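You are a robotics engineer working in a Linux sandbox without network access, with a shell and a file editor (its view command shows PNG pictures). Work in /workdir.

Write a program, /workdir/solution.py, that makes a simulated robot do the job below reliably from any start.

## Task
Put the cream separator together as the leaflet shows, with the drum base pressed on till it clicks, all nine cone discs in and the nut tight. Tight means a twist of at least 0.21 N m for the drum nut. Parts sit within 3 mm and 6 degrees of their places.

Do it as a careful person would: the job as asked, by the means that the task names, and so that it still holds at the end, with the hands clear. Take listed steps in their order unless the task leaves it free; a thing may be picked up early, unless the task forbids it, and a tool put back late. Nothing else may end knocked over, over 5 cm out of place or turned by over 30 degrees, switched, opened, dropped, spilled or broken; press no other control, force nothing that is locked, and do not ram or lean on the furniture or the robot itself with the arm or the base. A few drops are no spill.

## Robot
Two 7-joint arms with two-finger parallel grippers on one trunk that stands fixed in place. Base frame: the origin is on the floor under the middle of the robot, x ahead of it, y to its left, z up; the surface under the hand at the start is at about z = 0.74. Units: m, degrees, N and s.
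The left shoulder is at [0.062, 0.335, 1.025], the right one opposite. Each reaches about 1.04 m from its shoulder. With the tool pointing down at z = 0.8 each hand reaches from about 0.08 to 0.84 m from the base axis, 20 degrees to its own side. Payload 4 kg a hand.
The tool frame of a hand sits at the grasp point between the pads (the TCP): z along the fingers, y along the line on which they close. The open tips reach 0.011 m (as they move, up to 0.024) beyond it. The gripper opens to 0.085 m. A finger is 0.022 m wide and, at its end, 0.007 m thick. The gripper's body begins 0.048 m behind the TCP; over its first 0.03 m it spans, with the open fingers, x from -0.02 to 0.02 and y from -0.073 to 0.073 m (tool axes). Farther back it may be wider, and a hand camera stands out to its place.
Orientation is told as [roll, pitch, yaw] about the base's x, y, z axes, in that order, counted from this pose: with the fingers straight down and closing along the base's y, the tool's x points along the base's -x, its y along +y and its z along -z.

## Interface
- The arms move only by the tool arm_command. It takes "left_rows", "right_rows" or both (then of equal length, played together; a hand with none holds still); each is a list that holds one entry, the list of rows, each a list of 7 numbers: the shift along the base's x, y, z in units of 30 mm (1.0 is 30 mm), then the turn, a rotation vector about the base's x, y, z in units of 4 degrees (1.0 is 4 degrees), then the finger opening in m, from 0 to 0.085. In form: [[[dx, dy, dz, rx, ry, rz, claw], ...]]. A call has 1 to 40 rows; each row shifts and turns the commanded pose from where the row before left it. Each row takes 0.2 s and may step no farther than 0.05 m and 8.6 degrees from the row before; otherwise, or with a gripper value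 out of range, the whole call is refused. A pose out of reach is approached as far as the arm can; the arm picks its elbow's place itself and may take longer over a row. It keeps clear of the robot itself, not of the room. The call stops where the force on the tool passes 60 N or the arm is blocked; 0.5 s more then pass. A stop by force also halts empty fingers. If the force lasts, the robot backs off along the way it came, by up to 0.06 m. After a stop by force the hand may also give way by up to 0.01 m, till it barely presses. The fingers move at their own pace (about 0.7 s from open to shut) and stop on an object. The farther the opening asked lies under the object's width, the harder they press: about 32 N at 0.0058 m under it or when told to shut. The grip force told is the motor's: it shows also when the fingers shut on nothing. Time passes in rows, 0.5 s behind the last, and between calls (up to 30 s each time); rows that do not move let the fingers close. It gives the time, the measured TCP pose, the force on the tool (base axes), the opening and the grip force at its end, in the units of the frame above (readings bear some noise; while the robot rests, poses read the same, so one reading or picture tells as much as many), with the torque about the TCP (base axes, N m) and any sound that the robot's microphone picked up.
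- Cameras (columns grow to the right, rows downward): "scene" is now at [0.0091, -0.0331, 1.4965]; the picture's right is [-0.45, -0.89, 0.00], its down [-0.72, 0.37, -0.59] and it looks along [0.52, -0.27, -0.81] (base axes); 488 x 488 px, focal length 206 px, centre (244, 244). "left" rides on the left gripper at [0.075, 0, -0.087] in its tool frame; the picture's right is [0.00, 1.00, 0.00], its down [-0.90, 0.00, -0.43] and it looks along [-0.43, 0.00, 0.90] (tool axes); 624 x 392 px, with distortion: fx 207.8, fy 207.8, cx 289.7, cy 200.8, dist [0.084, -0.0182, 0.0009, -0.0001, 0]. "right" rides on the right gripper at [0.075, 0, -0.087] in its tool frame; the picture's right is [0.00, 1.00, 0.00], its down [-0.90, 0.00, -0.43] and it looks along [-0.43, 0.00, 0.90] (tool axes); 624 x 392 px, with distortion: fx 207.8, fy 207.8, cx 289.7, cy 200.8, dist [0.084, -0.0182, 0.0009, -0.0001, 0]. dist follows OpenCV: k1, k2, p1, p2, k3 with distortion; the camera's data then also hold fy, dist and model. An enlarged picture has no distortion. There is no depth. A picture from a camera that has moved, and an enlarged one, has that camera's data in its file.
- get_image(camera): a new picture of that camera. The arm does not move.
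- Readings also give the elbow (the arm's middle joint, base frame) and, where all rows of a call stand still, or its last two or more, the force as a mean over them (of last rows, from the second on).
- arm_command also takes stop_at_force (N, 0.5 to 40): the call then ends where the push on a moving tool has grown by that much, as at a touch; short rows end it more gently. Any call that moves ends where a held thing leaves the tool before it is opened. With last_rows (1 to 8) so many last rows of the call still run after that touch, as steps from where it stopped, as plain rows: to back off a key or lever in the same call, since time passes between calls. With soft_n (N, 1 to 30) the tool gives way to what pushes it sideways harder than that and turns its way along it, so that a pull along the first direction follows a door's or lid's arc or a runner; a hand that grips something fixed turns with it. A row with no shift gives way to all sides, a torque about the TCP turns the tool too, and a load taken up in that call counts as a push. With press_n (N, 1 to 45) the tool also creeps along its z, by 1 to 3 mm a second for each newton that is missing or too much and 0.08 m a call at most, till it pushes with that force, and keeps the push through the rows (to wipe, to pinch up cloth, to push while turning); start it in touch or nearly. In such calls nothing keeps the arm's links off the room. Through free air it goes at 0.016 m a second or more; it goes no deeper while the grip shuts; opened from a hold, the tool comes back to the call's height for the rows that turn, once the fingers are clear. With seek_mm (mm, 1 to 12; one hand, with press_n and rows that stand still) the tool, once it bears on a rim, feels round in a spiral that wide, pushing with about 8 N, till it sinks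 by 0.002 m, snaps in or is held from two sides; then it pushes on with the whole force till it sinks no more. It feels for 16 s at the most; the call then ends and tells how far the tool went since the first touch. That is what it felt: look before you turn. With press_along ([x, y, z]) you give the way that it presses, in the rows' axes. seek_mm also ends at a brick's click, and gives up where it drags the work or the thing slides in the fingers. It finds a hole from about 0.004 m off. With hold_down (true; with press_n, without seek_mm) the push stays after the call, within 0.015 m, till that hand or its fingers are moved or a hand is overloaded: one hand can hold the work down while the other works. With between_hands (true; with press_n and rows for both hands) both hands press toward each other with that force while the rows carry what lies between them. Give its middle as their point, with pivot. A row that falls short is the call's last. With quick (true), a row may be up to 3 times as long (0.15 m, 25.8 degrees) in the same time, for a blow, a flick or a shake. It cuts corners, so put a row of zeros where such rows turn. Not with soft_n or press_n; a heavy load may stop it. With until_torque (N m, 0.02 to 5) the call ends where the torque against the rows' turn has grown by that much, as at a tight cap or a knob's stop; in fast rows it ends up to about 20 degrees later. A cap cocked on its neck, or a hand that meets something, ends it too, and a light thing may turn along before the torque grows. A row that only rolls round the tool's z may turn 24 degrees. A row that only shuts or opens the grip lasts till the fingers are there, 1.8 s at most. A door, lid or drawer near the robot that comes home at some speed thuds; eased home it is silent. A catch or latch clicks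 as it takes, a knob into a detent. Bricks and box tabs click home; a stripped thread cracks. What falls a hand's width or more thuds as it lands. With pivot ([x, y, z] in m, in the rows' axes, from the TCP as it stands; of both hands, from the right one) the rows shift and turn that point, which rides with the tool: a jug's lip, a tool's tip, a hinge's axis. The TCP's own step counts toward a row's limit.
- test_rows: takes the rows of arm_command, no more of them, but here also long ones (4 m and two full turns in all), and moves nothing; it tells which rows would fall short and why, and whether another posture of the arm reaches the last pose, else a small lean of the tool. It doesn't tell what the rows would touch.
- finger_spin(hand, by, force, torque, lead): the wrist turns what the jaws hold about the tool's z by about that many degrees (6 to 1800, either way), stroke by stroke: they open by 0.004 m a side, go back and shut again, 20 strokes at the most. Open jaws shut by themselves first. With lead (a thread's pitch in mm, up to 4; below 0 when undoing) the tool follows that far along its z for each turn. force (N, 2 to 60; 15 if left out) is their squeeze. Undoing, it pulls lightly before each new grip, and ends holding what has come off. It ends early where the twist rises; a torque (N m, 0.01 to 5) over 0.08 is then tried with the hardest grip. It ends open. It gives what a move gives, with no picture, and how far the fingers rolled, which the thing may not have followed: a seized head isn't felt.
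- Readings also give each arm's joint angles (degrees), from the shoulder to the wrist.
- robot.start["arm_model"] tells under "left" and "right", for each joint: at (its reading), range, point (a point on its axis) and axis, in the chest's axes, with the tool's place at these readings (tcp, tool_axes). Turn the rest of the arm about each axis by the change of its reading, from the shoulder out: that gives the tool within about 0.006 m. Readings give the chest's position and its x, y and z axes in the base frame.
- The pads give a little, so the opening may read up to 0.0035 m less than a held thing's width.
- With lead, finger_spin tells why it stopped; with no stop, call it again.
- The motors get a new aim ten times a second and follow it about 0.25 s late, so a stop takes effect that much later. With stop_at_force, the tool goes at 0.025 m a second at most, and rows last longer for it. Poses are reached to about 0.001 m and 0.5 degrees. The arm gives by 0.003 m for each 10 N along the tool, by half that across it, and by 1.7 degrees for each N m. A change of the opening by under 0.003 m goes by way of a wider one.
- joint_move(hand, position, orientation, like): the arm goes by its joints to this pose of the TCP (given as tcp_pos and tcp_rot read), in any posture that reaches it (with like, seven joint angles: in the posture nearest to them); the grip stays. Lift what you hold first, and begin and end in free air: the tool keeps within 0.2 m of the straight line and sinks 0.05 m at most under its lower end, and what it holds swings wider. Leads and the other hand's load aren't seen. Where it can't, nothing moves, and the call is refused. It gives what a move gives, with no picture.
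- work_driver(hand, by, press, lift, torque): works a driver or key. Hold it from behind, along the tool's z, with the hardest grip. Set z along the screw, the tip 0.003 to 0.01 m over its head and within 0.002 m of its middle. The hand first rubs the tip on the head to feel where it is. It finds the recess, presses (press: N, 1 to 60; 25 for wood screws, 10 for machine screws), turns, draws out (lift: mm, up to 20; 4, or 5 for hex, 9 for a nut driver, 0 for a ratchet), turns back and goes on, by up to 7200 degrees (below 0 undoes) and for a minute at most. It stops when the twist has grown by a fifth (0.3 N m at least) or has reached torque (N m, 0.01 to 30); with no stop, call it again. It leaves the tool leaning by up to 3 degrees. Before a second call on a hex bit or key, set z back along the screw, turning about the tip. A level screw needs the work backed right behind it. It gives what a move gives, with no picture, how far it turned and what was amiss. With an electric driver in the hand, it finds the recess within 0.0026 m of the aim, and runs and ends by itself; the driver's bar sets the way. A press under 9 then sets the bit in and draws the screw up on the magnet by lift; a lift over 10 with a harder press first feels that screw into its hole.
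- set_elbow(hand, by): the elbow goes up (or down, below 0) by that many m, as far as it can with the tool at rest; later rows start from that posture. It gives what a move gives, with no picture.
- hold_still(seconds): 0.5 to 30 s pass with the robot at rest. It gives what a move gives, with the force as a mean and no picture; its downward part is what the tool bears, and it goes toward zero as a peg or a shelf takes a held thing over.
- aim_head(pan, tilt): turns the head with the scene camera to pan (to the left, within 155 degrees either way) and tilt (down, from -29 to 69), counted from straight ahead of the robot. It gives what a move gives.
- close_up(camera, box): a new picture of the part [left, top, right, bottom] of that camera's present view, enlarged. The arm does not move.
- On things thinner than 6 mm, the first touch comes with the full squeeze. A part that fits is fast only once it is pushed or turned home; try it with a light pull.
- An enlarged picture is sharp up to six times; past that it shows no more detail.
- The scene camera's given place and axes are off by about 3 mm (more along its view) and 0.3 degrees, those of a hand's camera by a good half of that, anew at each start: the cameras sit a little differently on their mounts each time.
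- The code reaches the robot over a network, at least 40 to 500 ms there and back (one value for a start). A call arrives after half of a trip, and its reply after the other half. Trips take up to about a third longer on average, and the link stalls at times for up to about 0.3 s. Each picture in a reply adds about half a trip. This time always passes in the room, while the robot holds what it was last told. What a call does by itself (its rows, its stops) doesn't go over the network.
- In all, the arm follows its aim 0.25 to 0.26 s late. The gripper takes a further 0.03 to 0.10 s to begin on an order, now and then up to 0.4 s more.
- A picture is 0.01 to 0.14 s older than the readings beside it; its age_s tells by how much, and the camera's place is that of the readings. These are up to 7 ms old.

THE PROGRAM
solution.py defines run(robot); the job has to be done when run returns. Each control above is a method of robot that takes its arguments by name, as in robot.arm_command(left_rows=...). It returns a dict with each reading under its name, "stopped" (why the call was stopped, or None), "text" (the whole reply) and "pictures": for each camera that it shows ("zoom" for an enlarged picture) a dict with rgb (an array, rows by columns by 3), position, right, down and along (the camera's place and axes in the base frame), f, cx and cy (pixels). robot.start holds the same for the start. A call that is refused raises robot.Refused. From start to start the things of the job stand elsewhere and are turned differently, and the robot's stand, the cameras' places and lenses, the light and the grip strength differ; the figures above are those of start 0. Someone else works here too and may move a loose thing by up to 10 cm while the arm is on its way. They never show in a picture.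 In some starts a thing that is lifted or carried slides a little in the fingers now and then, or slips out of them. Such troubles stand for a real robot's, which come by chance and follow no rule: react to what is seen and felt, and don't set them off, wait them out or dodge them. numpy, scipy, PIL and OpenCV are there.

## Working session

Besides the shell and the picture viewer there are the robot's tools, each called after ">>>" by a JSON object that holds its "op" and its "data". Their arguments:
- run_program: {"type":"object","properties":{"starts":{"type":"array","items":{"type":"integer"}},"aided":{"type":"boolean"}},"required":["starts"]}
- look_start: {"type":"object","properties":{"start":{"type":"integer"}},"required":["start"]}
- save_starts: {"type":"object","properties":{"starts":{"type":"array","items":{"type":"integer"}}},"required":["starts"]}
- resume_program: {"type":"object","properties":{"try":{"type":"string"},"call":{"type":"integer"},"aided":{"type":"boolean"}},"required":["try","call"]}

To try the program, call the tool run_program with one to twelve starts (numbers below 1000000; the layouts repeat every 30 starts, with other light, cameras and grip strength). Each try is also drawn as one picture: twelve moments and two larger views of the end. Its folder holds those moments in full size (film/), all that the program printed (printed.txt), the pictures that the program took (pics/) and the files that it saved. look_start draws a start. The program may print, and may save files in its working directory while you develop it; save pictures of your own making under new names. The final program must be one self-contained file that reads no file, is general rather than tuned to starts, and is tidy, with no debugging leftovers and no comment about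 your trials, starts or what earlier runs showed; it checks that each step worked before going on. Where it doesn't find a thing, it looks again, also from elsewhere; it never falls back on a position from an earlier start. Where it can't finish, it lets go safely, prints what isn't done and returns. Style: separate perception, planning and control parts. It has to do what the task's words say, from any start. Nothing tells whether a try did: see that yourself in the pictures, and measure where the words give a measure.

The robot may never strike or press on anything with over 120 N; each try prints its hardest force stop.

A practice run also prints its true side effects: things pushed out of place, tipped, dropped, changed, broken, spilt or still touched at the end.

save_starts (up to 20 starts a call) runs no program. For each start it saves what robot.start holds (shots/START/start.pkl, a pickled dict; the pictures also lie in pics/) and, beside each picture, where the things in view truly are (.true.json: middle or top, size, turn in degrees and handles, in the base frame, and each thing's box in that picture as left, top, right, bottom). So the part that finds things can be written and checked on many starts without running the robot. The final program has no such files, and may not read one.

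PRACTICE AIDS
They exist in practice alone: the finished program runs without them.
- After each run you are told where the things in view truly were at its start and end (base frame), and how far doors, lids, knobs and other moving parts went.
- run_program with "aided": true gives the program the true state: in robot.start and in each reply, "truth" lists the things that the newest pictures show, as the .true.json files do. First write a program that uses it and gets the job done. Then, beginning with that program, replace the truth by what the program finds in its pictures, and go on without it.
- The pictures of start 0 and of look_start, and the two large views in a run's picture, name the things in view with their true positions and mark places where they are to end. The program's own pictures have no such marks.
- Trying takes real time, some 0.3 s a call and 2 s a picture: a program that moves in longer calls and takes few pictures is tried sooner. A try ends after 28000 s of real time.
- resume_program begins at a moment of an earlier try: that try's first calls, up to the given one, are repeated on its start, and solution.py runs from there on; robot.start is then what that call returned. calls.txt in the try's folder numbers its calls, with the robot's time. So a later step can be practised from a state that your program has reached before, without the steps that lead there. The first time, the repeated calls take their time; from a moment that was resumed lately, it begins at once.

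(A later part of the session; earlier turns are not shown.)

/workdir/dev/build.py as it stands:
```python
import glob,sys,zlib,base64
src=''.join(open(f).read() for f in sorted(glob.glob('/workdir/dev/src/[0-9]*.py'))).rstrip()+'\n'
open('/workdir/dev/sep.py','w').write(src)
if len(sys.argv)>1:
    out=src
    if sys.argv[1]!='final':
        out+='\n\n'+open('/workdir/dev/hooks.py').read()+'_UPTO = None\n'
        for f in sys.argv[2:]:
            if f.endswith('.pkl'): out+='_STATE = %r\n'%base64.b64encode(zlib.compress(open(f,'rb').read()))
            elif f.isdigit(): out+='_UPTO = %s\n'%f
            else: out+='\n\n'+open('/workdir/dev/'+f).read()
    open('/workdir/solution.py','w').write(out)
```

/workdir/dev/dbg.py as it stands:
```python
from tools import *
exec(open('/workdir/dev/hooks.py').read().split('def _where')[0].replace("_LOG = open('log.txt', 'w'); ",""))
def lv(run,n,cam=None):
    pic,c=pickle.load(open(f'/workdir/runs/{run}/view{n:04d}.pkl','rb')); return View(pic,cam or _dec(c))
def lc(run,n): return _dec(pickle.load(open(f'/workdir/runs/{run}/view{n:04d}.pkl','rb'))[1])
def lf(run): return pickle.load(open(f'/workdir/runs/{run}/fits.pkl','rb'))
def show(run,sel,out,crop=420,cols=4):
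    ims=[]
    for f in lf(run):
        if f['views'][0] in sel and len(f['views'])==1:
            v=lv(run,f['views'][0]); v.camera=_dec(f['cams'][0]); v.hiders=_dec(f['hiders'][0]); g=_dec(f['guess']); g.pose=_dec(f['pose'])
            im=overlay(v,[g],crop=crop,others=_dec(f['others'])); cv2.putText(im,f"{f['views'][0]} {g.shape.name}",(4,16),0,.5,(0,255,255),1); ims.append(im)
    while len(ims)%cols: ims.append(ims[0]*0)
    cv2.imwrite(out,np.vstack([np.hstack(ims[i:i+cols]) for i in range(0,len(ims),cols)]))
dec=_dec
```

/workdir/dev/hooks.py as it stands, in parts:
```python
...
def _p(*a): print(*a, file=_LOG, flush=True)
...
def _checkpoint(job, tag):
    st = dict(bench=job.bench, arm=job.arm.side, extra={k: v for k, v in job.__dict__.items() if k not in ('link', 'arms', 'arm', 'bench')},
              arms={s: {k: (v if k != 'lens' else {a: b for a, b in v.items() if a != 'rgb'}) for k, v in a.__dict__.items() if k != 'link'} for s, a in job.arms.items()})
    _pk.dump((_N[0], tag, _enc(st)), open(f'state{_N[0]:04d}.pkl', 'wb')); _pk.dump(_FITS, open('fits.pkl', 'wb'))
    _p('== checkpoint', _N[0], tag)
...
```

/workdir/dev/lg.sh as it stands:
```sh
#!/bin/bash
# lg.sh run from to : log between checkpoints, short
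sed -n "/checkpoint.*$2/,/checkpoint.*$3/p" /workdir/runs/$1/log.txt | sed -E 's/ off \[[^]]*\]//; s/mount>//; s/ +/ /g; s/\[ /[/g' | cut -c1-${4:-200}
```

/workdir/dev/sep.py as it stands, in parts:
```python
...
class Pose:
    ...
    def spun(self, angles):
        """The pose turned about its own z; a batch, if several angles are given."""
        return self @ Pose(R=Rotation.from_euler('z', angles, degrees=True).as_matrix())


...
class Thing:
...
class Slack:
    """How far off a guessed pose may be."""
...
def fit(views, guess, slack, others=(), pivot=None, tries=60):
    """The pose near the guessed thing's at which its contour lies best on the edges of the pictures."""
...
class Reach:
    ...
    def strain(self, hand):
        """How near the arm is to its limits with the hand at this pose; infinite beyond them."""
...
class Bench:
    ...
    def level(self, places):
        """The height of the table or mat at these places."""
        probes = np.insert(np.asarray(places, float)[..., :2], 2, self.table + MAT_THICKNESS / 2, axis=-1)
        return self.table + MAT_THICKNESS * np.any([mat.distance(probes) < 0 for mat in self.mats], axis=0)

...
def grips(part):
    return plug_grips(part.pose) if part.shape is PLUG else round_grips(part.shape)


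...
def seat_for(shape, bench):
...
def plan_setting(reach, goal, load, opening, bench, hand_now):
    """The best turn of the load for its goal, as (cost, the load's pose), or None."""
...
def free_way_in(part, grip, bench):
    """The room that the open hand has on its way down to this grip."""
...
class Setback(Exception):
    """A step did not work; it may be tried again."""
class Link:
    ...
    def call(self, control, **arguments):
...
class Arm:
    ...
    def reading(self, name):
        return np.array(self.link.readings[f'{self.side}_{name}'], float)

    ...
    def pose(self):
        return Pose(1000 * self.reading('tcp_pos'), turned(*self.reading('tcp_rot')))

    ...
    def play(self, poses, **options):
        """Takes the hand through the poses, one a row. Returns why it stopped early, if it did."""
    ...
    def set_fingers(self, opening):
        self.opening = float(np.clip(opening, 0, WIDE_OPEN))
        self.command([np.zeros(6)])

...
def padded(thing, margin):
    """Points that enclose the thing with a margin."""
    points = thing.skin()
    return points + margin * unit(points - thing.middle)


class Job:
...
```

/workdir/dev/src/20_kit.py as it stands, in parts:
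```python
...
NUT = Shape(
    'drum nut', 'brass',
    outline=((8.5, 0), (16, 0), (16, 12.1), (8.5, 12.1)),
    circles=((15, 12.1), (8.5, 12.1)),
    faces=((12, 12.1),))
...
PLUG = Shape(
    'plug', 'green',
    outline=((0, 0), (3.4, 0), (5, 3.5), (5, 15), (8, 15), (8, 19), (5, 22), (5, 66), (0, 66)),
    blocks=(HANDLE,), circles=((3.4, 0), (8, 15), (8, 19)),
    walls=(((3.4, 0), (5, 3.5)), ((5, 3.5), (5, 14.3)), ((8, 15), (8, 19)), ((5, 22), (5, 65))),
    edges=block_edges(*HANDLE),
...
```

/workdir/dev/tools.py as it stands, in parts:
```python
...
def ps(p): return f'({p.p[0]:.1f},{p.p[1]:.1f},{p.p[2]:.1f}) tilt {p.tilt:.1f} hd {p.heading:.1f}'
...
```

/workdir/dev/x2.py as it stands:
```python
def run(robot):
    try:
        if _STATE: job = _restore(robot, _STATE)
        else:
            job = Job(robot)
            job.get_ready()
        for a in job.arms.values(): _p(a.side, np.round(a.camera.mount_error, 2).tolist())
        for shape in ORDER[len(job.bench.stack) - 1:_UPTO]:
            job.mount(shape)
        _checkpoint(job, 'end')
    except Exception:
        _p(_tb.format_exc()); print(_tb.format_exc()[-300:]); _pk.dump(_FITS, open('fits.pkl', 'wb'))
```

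View /workdir/runs/011_start4/film.png

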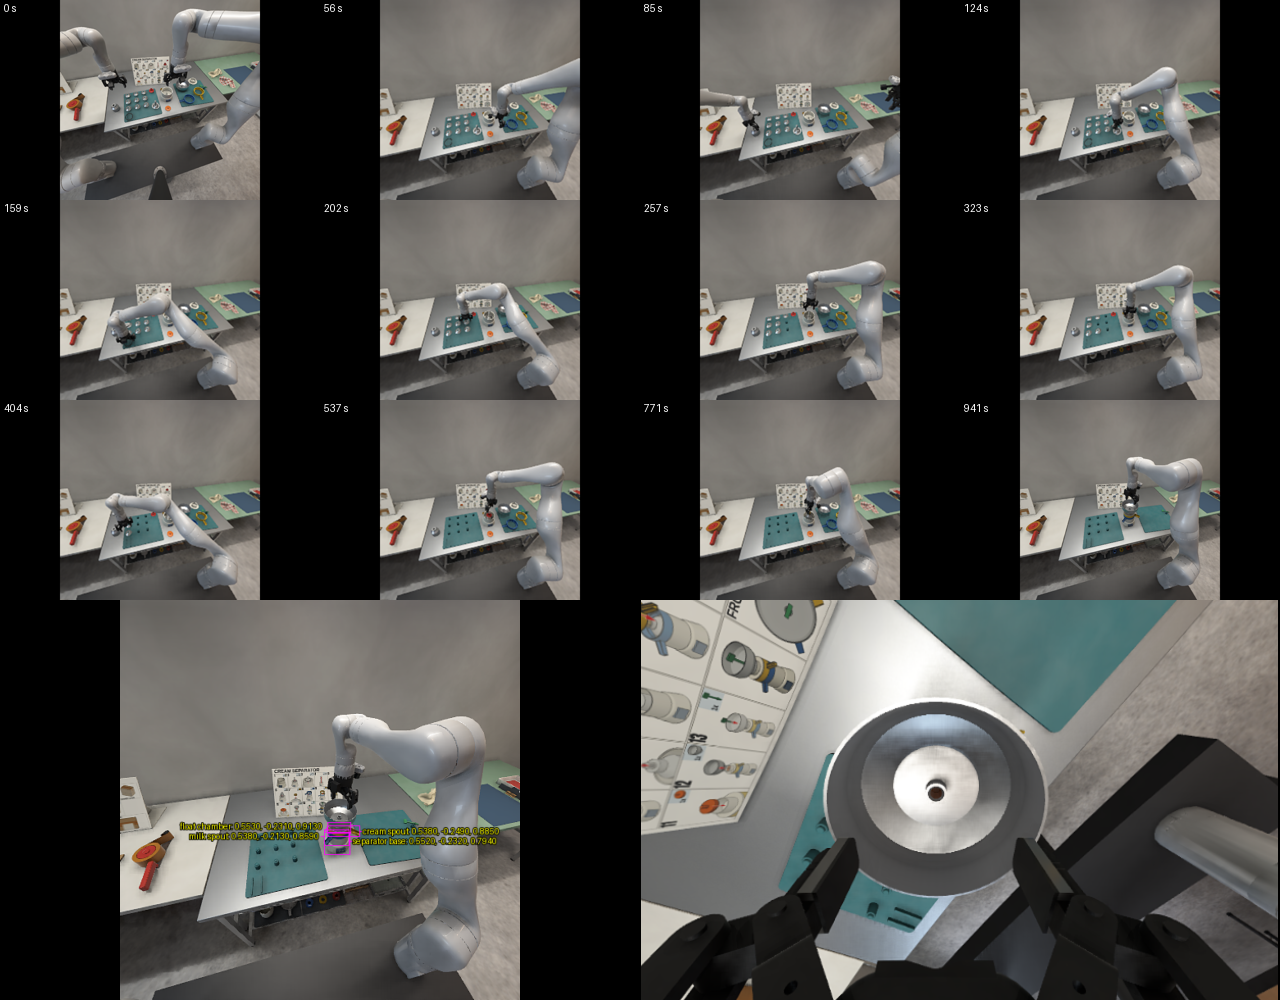

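```bash
cd /workdir; dev/lg.sh 011_start4 'cream' 'plug' 170 | grep -E 'fit|TOUCH|##|feel' | grep -v 'take>\|seen at'; grep -E 'TOUCH|snap|heard' runs/011_start[04]/log.txt | sed -E 's/ off \[[^]]*\]//; s/mount>//; s/ +/ /g' | cut -c6-190 | head -8
cd dev; cat >> dbg.py <<'E'
def ls(run,k=-1):
    f=sorted(glob.glob(f'/workdir/runs/{run}/state*.pkl'))[k] if isinstance(k,int) else f'/workdir/runs/{run}/state{k}.pkl'
    n,tag,st=pickle.load(open(f,'rb')); return dec(st)
E
cat > t.py <<'E'
from dbg import *
for r,sh in (('011_start0',NUT),('011_start4',PLUG)):
    st=ls(r); b=st['bench']; p=[t for t in b.loose if t.shape is sh][0]; print(ps(p.pose),b.level(p.pose.p))
    R=st['arms']['right']['reach']; goal=seat_for(sh,b)
    for g in list(grips(p))[:10]:
        h=p.pose@g.hand; s=plan_setting(R,goal,Thing(sh,g.hand.inverse),g.width+8,b,h)
        print(round(h.tilt),R.strain(h).round(2),s and round(s[0],2),round(free_way_in(p,g,b),1),end=' | ')
    print()
E
python3 t.py
```

```text
 fit check_from_above [262] cream spout (521.0,-599.3,748.2 t0.2 h176.8) step [1.3 -3.4 -5.3 -0.1 -0.4 0.9] m0.96 s0.97
 fit check_load [268] cream spout (552.9,-234.1,920.2 t0.3 h-132.0) step [-0.5 -1.8 0.3 -0.1 0.1 -1.5] m0.94 s0.68
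 fit check_load [268] milk spout (553.2,-232.0,843.3 t0.2 h128.5) step [0.3 -0.2 0.1 0. -0. -1.1] m0.91 s0.74
270 835s feel>command r [531.8 -280.7 924.3] [0 0 156] F [-0.4 -0.2 -1. ] w4.1 q [7 92 -4 60 -26] {'stop_at_force': 4.0} 
271 837s feel>command r [531.5 -279.7 914.7] [0 0 156] F [-0.5 -1.1 -0.3] w4.1 q [7 93 -4 58 -26] {'stop_at_force': 4.0} stopped in row 6 (right hand): TOUCH; 
 fit mount [275] cream spout (552.3,-231.5,869.3 t0.0 h-129.1) step [-0.4 0.3 -0.3 0.1 -0.2 1.2] m0.96 s0.92
## placed cream spout (0.6,-1.1,129.3 t0.0 h51.5) right
 fit check_from_above [277] float chamber (700.0,-619.7,748.3 t0.1 h0.0) step [1.3 -3.1 -2.8 -0.3 -0.1 0. ] m0.91 s0.72
 fit check_load [283] float chamber (551.9,-232.0,924.2 t0.1 h-0.5) step [0.2 -0.3 0.4 0.1 0.1 0. ] m0.88 s0.63
 fit check_load [283] cream spout (551.8,-231.8,869.5 t0.1 h-129.9) step [-0.5 -0.4 0.2 -0. 0. -0.7] m0.85 s0.09
285 868s feel>command r [550.6 -229.4 936.8] [0 10 149] F [0.6 0.5 -0.7] w68.6 q [12 94 3 52 -46] {'stop_at_force': 4.0} 
286 870s feel>command r [551. -229.8 927.3] [0 10 149] F [0.3 0.3 -0.5] w68.6 q [12 95 3 51 -46] {'stop_at_force': 4.0} stopped in row 6 (right hand): TOUCH; 
 fit mount [290] float chamber (552.5,-231.6,895.1 t0.1 h-0.6) step [-0. -0. -0.7 0.1 0.1 -0. ] m0.88 s0.72
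## placed float chamber (0.4,-1.0,155.1 t0.1 h-180.0) right
 fit check_from_above [292] float (411.7,-205.8,740.7 t0.2 h-0.0) step [1.7 -4.1 -2.2 -1. 0.3 -0. ] m0.98 s0.73
 fit check_load [298] float (553.4,-231.1,952.1 t0.6 h-0.4) step [-0.4 0.3 -0.6 0.2 0.3 -0. ] m0.86 s0.62
 fit check_load [298] float chamber (552.5,-231.4,895.1 t0.1 h-0.6) step [-0. 0.2 0. 0. -0. -0. ] m0.84 s0.44
300 899s feel>command r [553.5 -231.3 974.3] [0 0 119] F [0.6 0.1 -0.1] w13.8 q [17 81 -9 70 -65] {'stop_at_force': 4.0} 
301 903s feel>command r [553.1 -232.2 944.3] [0 0 120] F [0.3 -0.9 0.5] w13.8 q [16 84 -9 66 -64] {'stop_at_force': 4.0} stopped in row 14 (right hand): TOUCH; 
 fit mount [305] float (553.0,-232.7,905.5 t0.1 h-0.4) step [0.5 -0.2 0.1 0.2 -0.1 -0. ] m0.89 s0.45
## placed float (-0.1,0.1,165.5 t0.1 h-179.8) right
 fit check_from_above [307] bowl (639.9,-447.1,748.3 t0.1 h0.0) step [1.6 -2.7 -1.5 -0.2 -0.1 0. ] m0.95 s0.93
 fit check_load [313] bowl (552.6,-230.5,953.7 t0.3 h-0.6) step [-0. 0.5 0.3 -0.1 -0.1 -0. ] m0.82 s0.73
 fit check_load [313] float chamber (552.5,-231.6,895.1 t0.1 h-0.6) step [0. 0. 0. 0. 0. 0.] m0.00 s0.00
315 932s feel>command r [552.7 -231.2 974.9] [0 0 119] F [0.9 0. -1.9] w19.7 q [15 81 -8 71 -65] {'stop_at_force': 4.0} 
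316 935s feel>command r [553. -231.8 961.9] [0 0 119] F [0. 0.2 0.5] w19.7 q [15 82 -8 69 -65] {'stop_at_force': 4.0} stopped in row 8 (right hand): TOUCH; 
 fit mount [320] bowl (552.8,-232.5,922.3 t0.2 h-0.6) step [-0.1 -0.4 -0.3 -0.1 -0.1 0. ] m0.97 s0.94
## placed bowl (0.1,-0.1,182.3 t0.2 h-180.0) right
011_start0/log.txt:37 131s feel>command r [ 489. -279.5 889.9] [ 0 0 -130] F [ 0.6 0.5 -3.1] w15.9 q [-114 102 -42 65 84] {'stop_at_force': 4.0} heard: snap stopped in row 10 (right han
011_start0/log.txt:88 232s feel>command r [ 489.7 -279.5 900. ] [ 1 0 -175] F [-1. 0.7 -0.2] w57.9 q [-105 101 -47 71 44] {'stop_at_force': 4.0} stopped in row 5 (right hand): TOUCH; 
011_start0/log.txt:163 394s feel>command r [ 488.7 -279.6 854.7] [ -1 0 -175] F [-0.6 0.3 -0.4] w58.2 q [-110 104 -52 66 48] {'stop_at_force': 4.0} stopped in row 23 (right hand): TOUCH
011_start0/log.txt:178 427s feel>command r [ 487.6 -279. 858.7] [ 1 0 -175] F [ 0.6 -0.5 0.7] w57.8 q [-108 104 -51 66 47] {'stop_at_force': 4.0} stopped in row 21 (right hand): TOUCH; 
011_start0/log.txt:193 458s feel>command r [ 486.3 -280.8 862.3] [ 0 10 -145] F [-0.5 0.1 2. ] w57.9 q [-115 113 -57 56 86] {'stop_at_force': 4.0} stopped in row 19 (right hand): TOUCH;
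011_start0/log.txt:208 488s feel>command r [ 488.3 -279.1 890.5] [ 0 0 -145] F [-0.4 -0.8 -0.3] w26.8 q [-110 102 -45 68 72] {'stop_at_force': 4.0} stopped in row 18 (right hand): TOUCH
011_start0/log.txt:223 522s feel>command r [ 487.9 -279.8 895.9] [ 0 0 -145] F [0.3 0.5 0.9] w37.8 q [-110 101 -44 68 72] {'stop_at_force': 4.0} stopped in row 26 (right hand): TOUCH; 
011_start4/log.txt:37 139s feel>command r [ 552.4 -232.2 890.4] [ 0 0 -136] F [-0.7 -0.3 -3.3] w15.7 q [-42 88 30 63 9] {'stop_at_force': 4.0} heard: snap stopped in row 10 (right hand)
(559.8,-119.4,743.2) tilt 1.2 hd -0.0 748.0
1 0.63 0.44 0.0 | 1 inf 0.42 0.0 | 1 inf 0.34 0.0 | 1 0.76 0.26 0.0 | 1 0.34 0.17 0.0 | 1 0.14 0.09 0.0 | 1 0.05 0.05 0.0 | 1 0.02 0.03 0.0 | 1 0.0 0.03 0.0 | 1 0.0 0.03 0.0 | 
(563.6,-739.8,746.8) tilt 94.8 hd -155.8 740.0
60 inf 0.43 0.0 | 60 inf 1.15 0.0 | 50 0.64 1.04 0.0 | 50 0.71 1.2 0.0 | 35 0.28 None 0.0 | 35 0.33 None 0.0 | 20 0.14 None 0.0 | 20 0.17 None 0.0 | 6 0.1 None 0.0 | 6 0.11 None 0.0 | 
```

```bash
cd /workdir/dev; cat > x4.py <<'E'
def finish(self, shape, pose, touched):
    arm = self.arm; nut = Thing(NUT, arm.load_pose); drum = self.bench.stack[1]
    _checkpoint(self, 'touch')
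    def look():
        nut.pose = fit([arm.look(padded(nut, 14))], nut, Slack(0.5, 3, 1), self.bench.stack).pose
    look()
    for k in range(9):
        r = self.link.call('finger_spin', hand=arm.side, by=360, force=15, torque=0.3, lead=2.0)
        if k == 0: _p(r['text'], list(r))
        _p('T', r[arm.side + '_ft_torque'], r['stopped'])
        arm.aim = arm.pose; arm.opening = arm.width
        look()
        if r['stopped']: break
    arm.load = None
    for k in range(2):
        arm.set_fingers(0)
        for t in (0.15, 0.3):
            start = arm.aim
            st = arm.play([start.spun(-2 * i) for i in range(1, 21)], until_torque=t)
            _p('T', arm.reading('ft_torque').round(3).tolist(), st, start.heading, arm.pose.heading)
        arm.set_fingers(45); look()
    raise Setback('done')
Job.finish = finish
E
python3 build.py dev x2.py x4.py ../runs/011_start4/state0227.pkl
```

```text
(no output)
```

>>> {"op": "resume_program", "data": {"try": "runs/011_start4", "call": 227}}

```text
start 4: the program ran to its end; ended at 811 s after 36 calls; force stops 0; side effects: none; picture: runs/012_start4/film.png
truly, at the start (base frame, m): separator base middle [0.552, -0.232, 0.794], turned -90.0 degrees; sealing ring middle [0.414, 0.175, 0.759], turned -90.0 degrees; cone disc middle [0.499, 0.175, 0.771], turned -90.0 degrees; cone disc middle [0.499, 0.087, 0.771], turned -90.0 degrees; cone disc middle [0.499, -0.001, 0.771], turned -90.0 degrees; cone disc middle [0.585, 0.175, 0.771], turned -90.0 degrees; cone disc middle [0.585, 0.087, 0.771], turned -90.0 degrees; cone disc middle [0.585, -0.001, 0.771], turned -90.0 degrees; cone disc middle [0.67, 0.175, 0.771], turned -90.0 degrees; cone disc middle [0.67, 0.087, 0.771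], turned -90.0 degrees; cone disc middle [0.67, -0.001, 0.771], turned -90.0 degrees; top disc middle [0.67, -0.089, 0.779], turned -90.0 degrees; drum hood middle [0.539, 0.296, 0.777], turned -31.0 degrees; milk spout middle [0.453, -0.425, 0.764], turned 179.0 degrees; cream spout middle [0.498, -0.597, 0.764], turned -93.0 degrees; float chamber middle [0.7, -0.619, 0.766], turned -37.0 degrees
truly, at the end (base frame, m): separator base middle [0.552, -0.232, 0.794], turned -90.0 degrees; sealing ring middle [0.553, -0.232, 0.808], turned -90.0 degrees; cone disc middle [0.554, -0.232, 0.844], turned -84.0 degrees; cone disc middle [0.553, -0.232, 0.836], turned -89.0 degrees; cone disc middle [0.553, -0.232, 0.824], turned -90.0 degrees; cone disc middle [0.553, -0.232, 0.848], turned -90.0 degrees; cone disc middle [0.553, -0.232, 0.832], turned -91.0 degrees; cone disc middle [0.553, -0.231, 0.82], turned -91.0 degrees; cone disc middle [0.553, -0.232, 0.852], turned -90.0 degrees; cone disc middle [0.554, -0.232, 0.84], turned -90.0 degrees; cone disc middle [0.553, -0.231, 0.828], turned -90.0 degrees; top disc middle [0.553, -0.232, 0.864], turned -89.0 degrees; drum hood middle [0.553, -0.231, 0.846], turned -31.0 degrees; milk spout middle [0.453, -0.425, 0.764], turned 179.0 degrees; cream spout middle [0.498, -0.597, 0.764], turned -93.0 degrees; float chamber middle [0.7, -0.619, 0.766], turned -37.0 degrees
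lution.py", line 1469, in _mount_logged
    _mount(self, shape)
    ~~~~~~^^^^^^^^^^^^^
  File "solution.py", line 1357, in mount
    self.finish(shape, pose, touched)
    ~~~~~~~~~~~^^^^^^^^^^^^^^^^^^^^^^
  File "solution.py", line 1513, in finish
    raise Setback('done')
<run_path>.Setback: done
```

```bash
cd /workdir; sed -n '/touch/,$p' runs/012_start4/log.txt | sed -E 's/ off \[[^]]*\]//; s/mount>//; s/ +/ /g; s/\{.by.*\}//' | grep -v '^left_\|^ *File\|^chest\|^head\|^ *[~^]' | cut -c1-330 | head -70
```

```text
== checkpoint 238 touch
 fit look [239] drum nut (553.1,-232.4,892.2 t0.0 h-0.8) step [-0.1 -0.1 0.1 -0.1 0.1 -0. ] m0.93 s1.00
240 613s finish finger_spin r [ 553. -232.1 917.3] [ 0 0 44] F [ 0.7 -1.1 0. ] w48.2 q [ 38 87 -24 65 -126]  fingers rolled: 360.0 strokes: 3
time: 613.0
right_tcp_pos: [0.553, -0.2321, 0.9173]
right_tcp_rot: [0.3, -0.3, 44.5]
right_force: [0.7, -1.1, 0.0]
right_mean force: [0.05, 0.18, -0.07]
right_ft_torque: [0.01, 0.0, 0.01]
right_gripper_width: 0.0482
right_grasp_force: 0.1
right_joint angles: [33.8, 36.0, 37.9, 87.3, -24.0, 64.9, -126.3]
right_elbow: [0.2723, -0.1977, 1.3627]
fingers rolled: 360.0
strokes: 3 ['stopped', 'text', 'time', 'left_tcp_pos', 'left_tcp_rot', 'left_force', 'left_mean force', 'left_ft_torque', 'left_gripper_width', 'left_grasp_force', 'left_joint angles', 'left_elbow', 'right_tcp_pos', 'right_tcp_rot', 'right_force', 'right_mean force', 'right_ft_torque', 'right_gripper_width', 'right_grasp_force',
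T [0.01, 0.0, 0.01] None
 fit look [241] drum nut (553.2,-232.6,890.3 t0.3 h-0.8) step [ 0. -0.3 -1.9 -0.1 0.3 -0. ] m0.86 s1.00
242 647s finish finger_spin r [ 552.9 -232. 916.1] [ 0 0 44] F [ 0.5 -0.1 0.5] w48.2 q [ 38 88 -24 64 -127]  fingers rolled: 360.0 strokes: 3
T [0.02, 0.04, 0.03] None
 fit look [243] drum nut (553.0,-232.6,888.9 t0.5 h-0.8) step [-0.1 0. -1.4 -0.1 0.2 0. ] m0.89 s1.00
244 681s finish finger_spin r [ 552.4 -231.8 915.2] [ 0 0 44] F [ 0.5 -0.5 -0.4] w48.2 q [ 38 88 -24 64 -127]  fingers rolled: 360.0 strokes: 3
T [0.02, 0.0, 0.0] None
 fit look [245] drum nut (553.2,-232.5,887.4 t0.4 h-0.8) step [ 0.1 0.1 -1.5 0. -0.1 0. ] m0.89 s1.00
246 715s finish finger_spin r [ 552.7 -231.7 914.3] [-1 0 44] F [ 1. -1.1 0.1] w47.3 q [ 39 88 -24 63 -127]  fingers rolled: 360.0 strokes: 3
T [-0.02, -0.02, -0.06] None
 fit look [247] drum nut (553.3,-232.4,886.0 t0.4 h-0.8) step [ 0.2 0.2 -1.4 0.1 0.1 -0. ] m0.89 s1.00
248 748s finish finger_spin r [ 552.4 -231.8 913.8] [-1 -1 44] F [0.4 1. 0.4] w47.3 q [ 39 89 -24 63 -127]  fingers rolled: 360.0 strokes: 3
T [-0.03, 0.0, -0.01] None
 fit look [249] drum nut (553.2,-232.5,884.2 t0.3 h-0.8) step [-0.1 -0.2 -1.8 0.1 -0.1 -0. ] m0.88 s1.00
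250 782s finish finger_spin r [ 552.8 -231.4 912.9] [-1 -1 44] F [0. 0.5 0.3] w47.3 q [ 39 89 -24 63 -127]  fingers rolled: 360.0 strokes: 3
T [-0.03, -0.01, -0.01] None
 fit look [251] drum nut (553.1,-232.4,882.9 t0.3 h-0.8) step [-0.1 0.2 -1.3 0.1 0. -0. ] m0.91 s1.00
252 797s finish finger_spin r [ 553. -231.3 913. ] [-1 -1 19] F [ 0.7 -0.5 -0.7] w45.8 q [ 45 89 -28 64 -148]  fingers rolled: 17.0 strokes: 2 stopped: the twist at the wrist rose to the torque asked for
T [-0.01, -0.02, 0.03] the twist at the wrist rose to the torque asked for
 fit look [253] drum nut (553.3,-232.6,882.5 t0.2 h-0.8) step [ 0.1 -0.2 -0.5 0. -0.1 -0. ] m0.88 s1.00
254 799s t>finish>set_fingers>command r [ 553. -231.3 913. ] [-1 -1 19] F [0.7 0.3 0.4] w30.2 q [ 45 89 -28 64 -148] 
255 800s finish>command r [ 553. -231.3 913. ] [-1 -1 18] F [0.6 0.5 0.8] w30.2 q [ 46 89 -29 64 -149] {'until_torque': 0.15} stopped in row 2 (right hand): the torque grew by the amount asked; the commanded pose is now the measured one
T [0.0, -0.02, -0.21] stopped in row 2 (right hand): the torque grew by the amount asked; the commanded pose is now the measured one 19.1 18.400000000000002
256 802s finish>command r [ 553.1 -231.3 913. ] [-1 -1 17] F [-0.4 0.3 0.7] w30.2 q [ 46 89 -29 64 -150] {'until_torque': 0.3} stopped in row 3 (right hand): the torque grew by the amount asked; the commanded pose is now the measured one
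T [-0.01, 0.01, -0.13] stopped in row 3 (right hand): the torque grew by the amount asked; the commanded pose is now the measured one 18.400000000000002 17.400000000000002
257 803s t>finish>set_fingers>command r [ 553.1 -231.3 912.9] [-1 -1 18] F [-0.2 0.1 -0.8] w44.5 q [ 46 89 -29 64 -150] 
 fit look [258] drum nut (553.3,-232.6,882.7 t0.2 h-0.8) step [-0. -0.1 0.3 0. -0. -0. ] m0.88 s1.00
259 806s t>finish>set_fingers>command r [ 553.1 -231.3 913. ] [-1 -1 18] F [-0.2 0.2 -0.1] w30.6 q [ 46 89 -29 64 -150] 
260 807s finish>command r [ 553.1 -231.3 913. ] [-1 -1 17] F [-0.3 0.9 0.3] w30.6 q [ 46 89 -29 64 -150] {'until_torque': 0.15} stopped in row 2 (right hand): the torque grew by the amount asked; the commanded pose is now the measured one
T [0.04, 0.0, -0.19] stopped in row 2 (right hand): the torque grew by the amount asked; the commanded pose is now the measured one 17.400000000000002 16.800000000000004
261 808s finish>command r [ 553.2 -231.3 913. ] [ 0 -1 16] F [-0.6 1.1 1. ] w30.6 q [ 46 89 -29 65 -151] {'until_torque': 0.3} stopped in row 3 (right hand): the torque grew by the amount asked; the commanded pose is now the measured one
T [0.01, -0.01, -0.15] stopped in row 3 (right hand): the torque grew by the amount asked; the commanded pose is now the measured one 16.800000000000004 15.999999999999996
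262 810s t>finish>set_fingers>command r [ 553.2 -231.3 913. ] [ 0 -1 16] F [ 0.3 -0.5 -0.1] w44.6 q [ 46 89 -29 64 -151] 
 fit look [263] drum nut (553.1,-232.4,882.7 t0.2 h-0.8) step [-0.1 0.2 -0. 0.1 -0. -0. ] m0.91 s1.00
Traceback (most recent call last):
<run_path>.Setback: done
```

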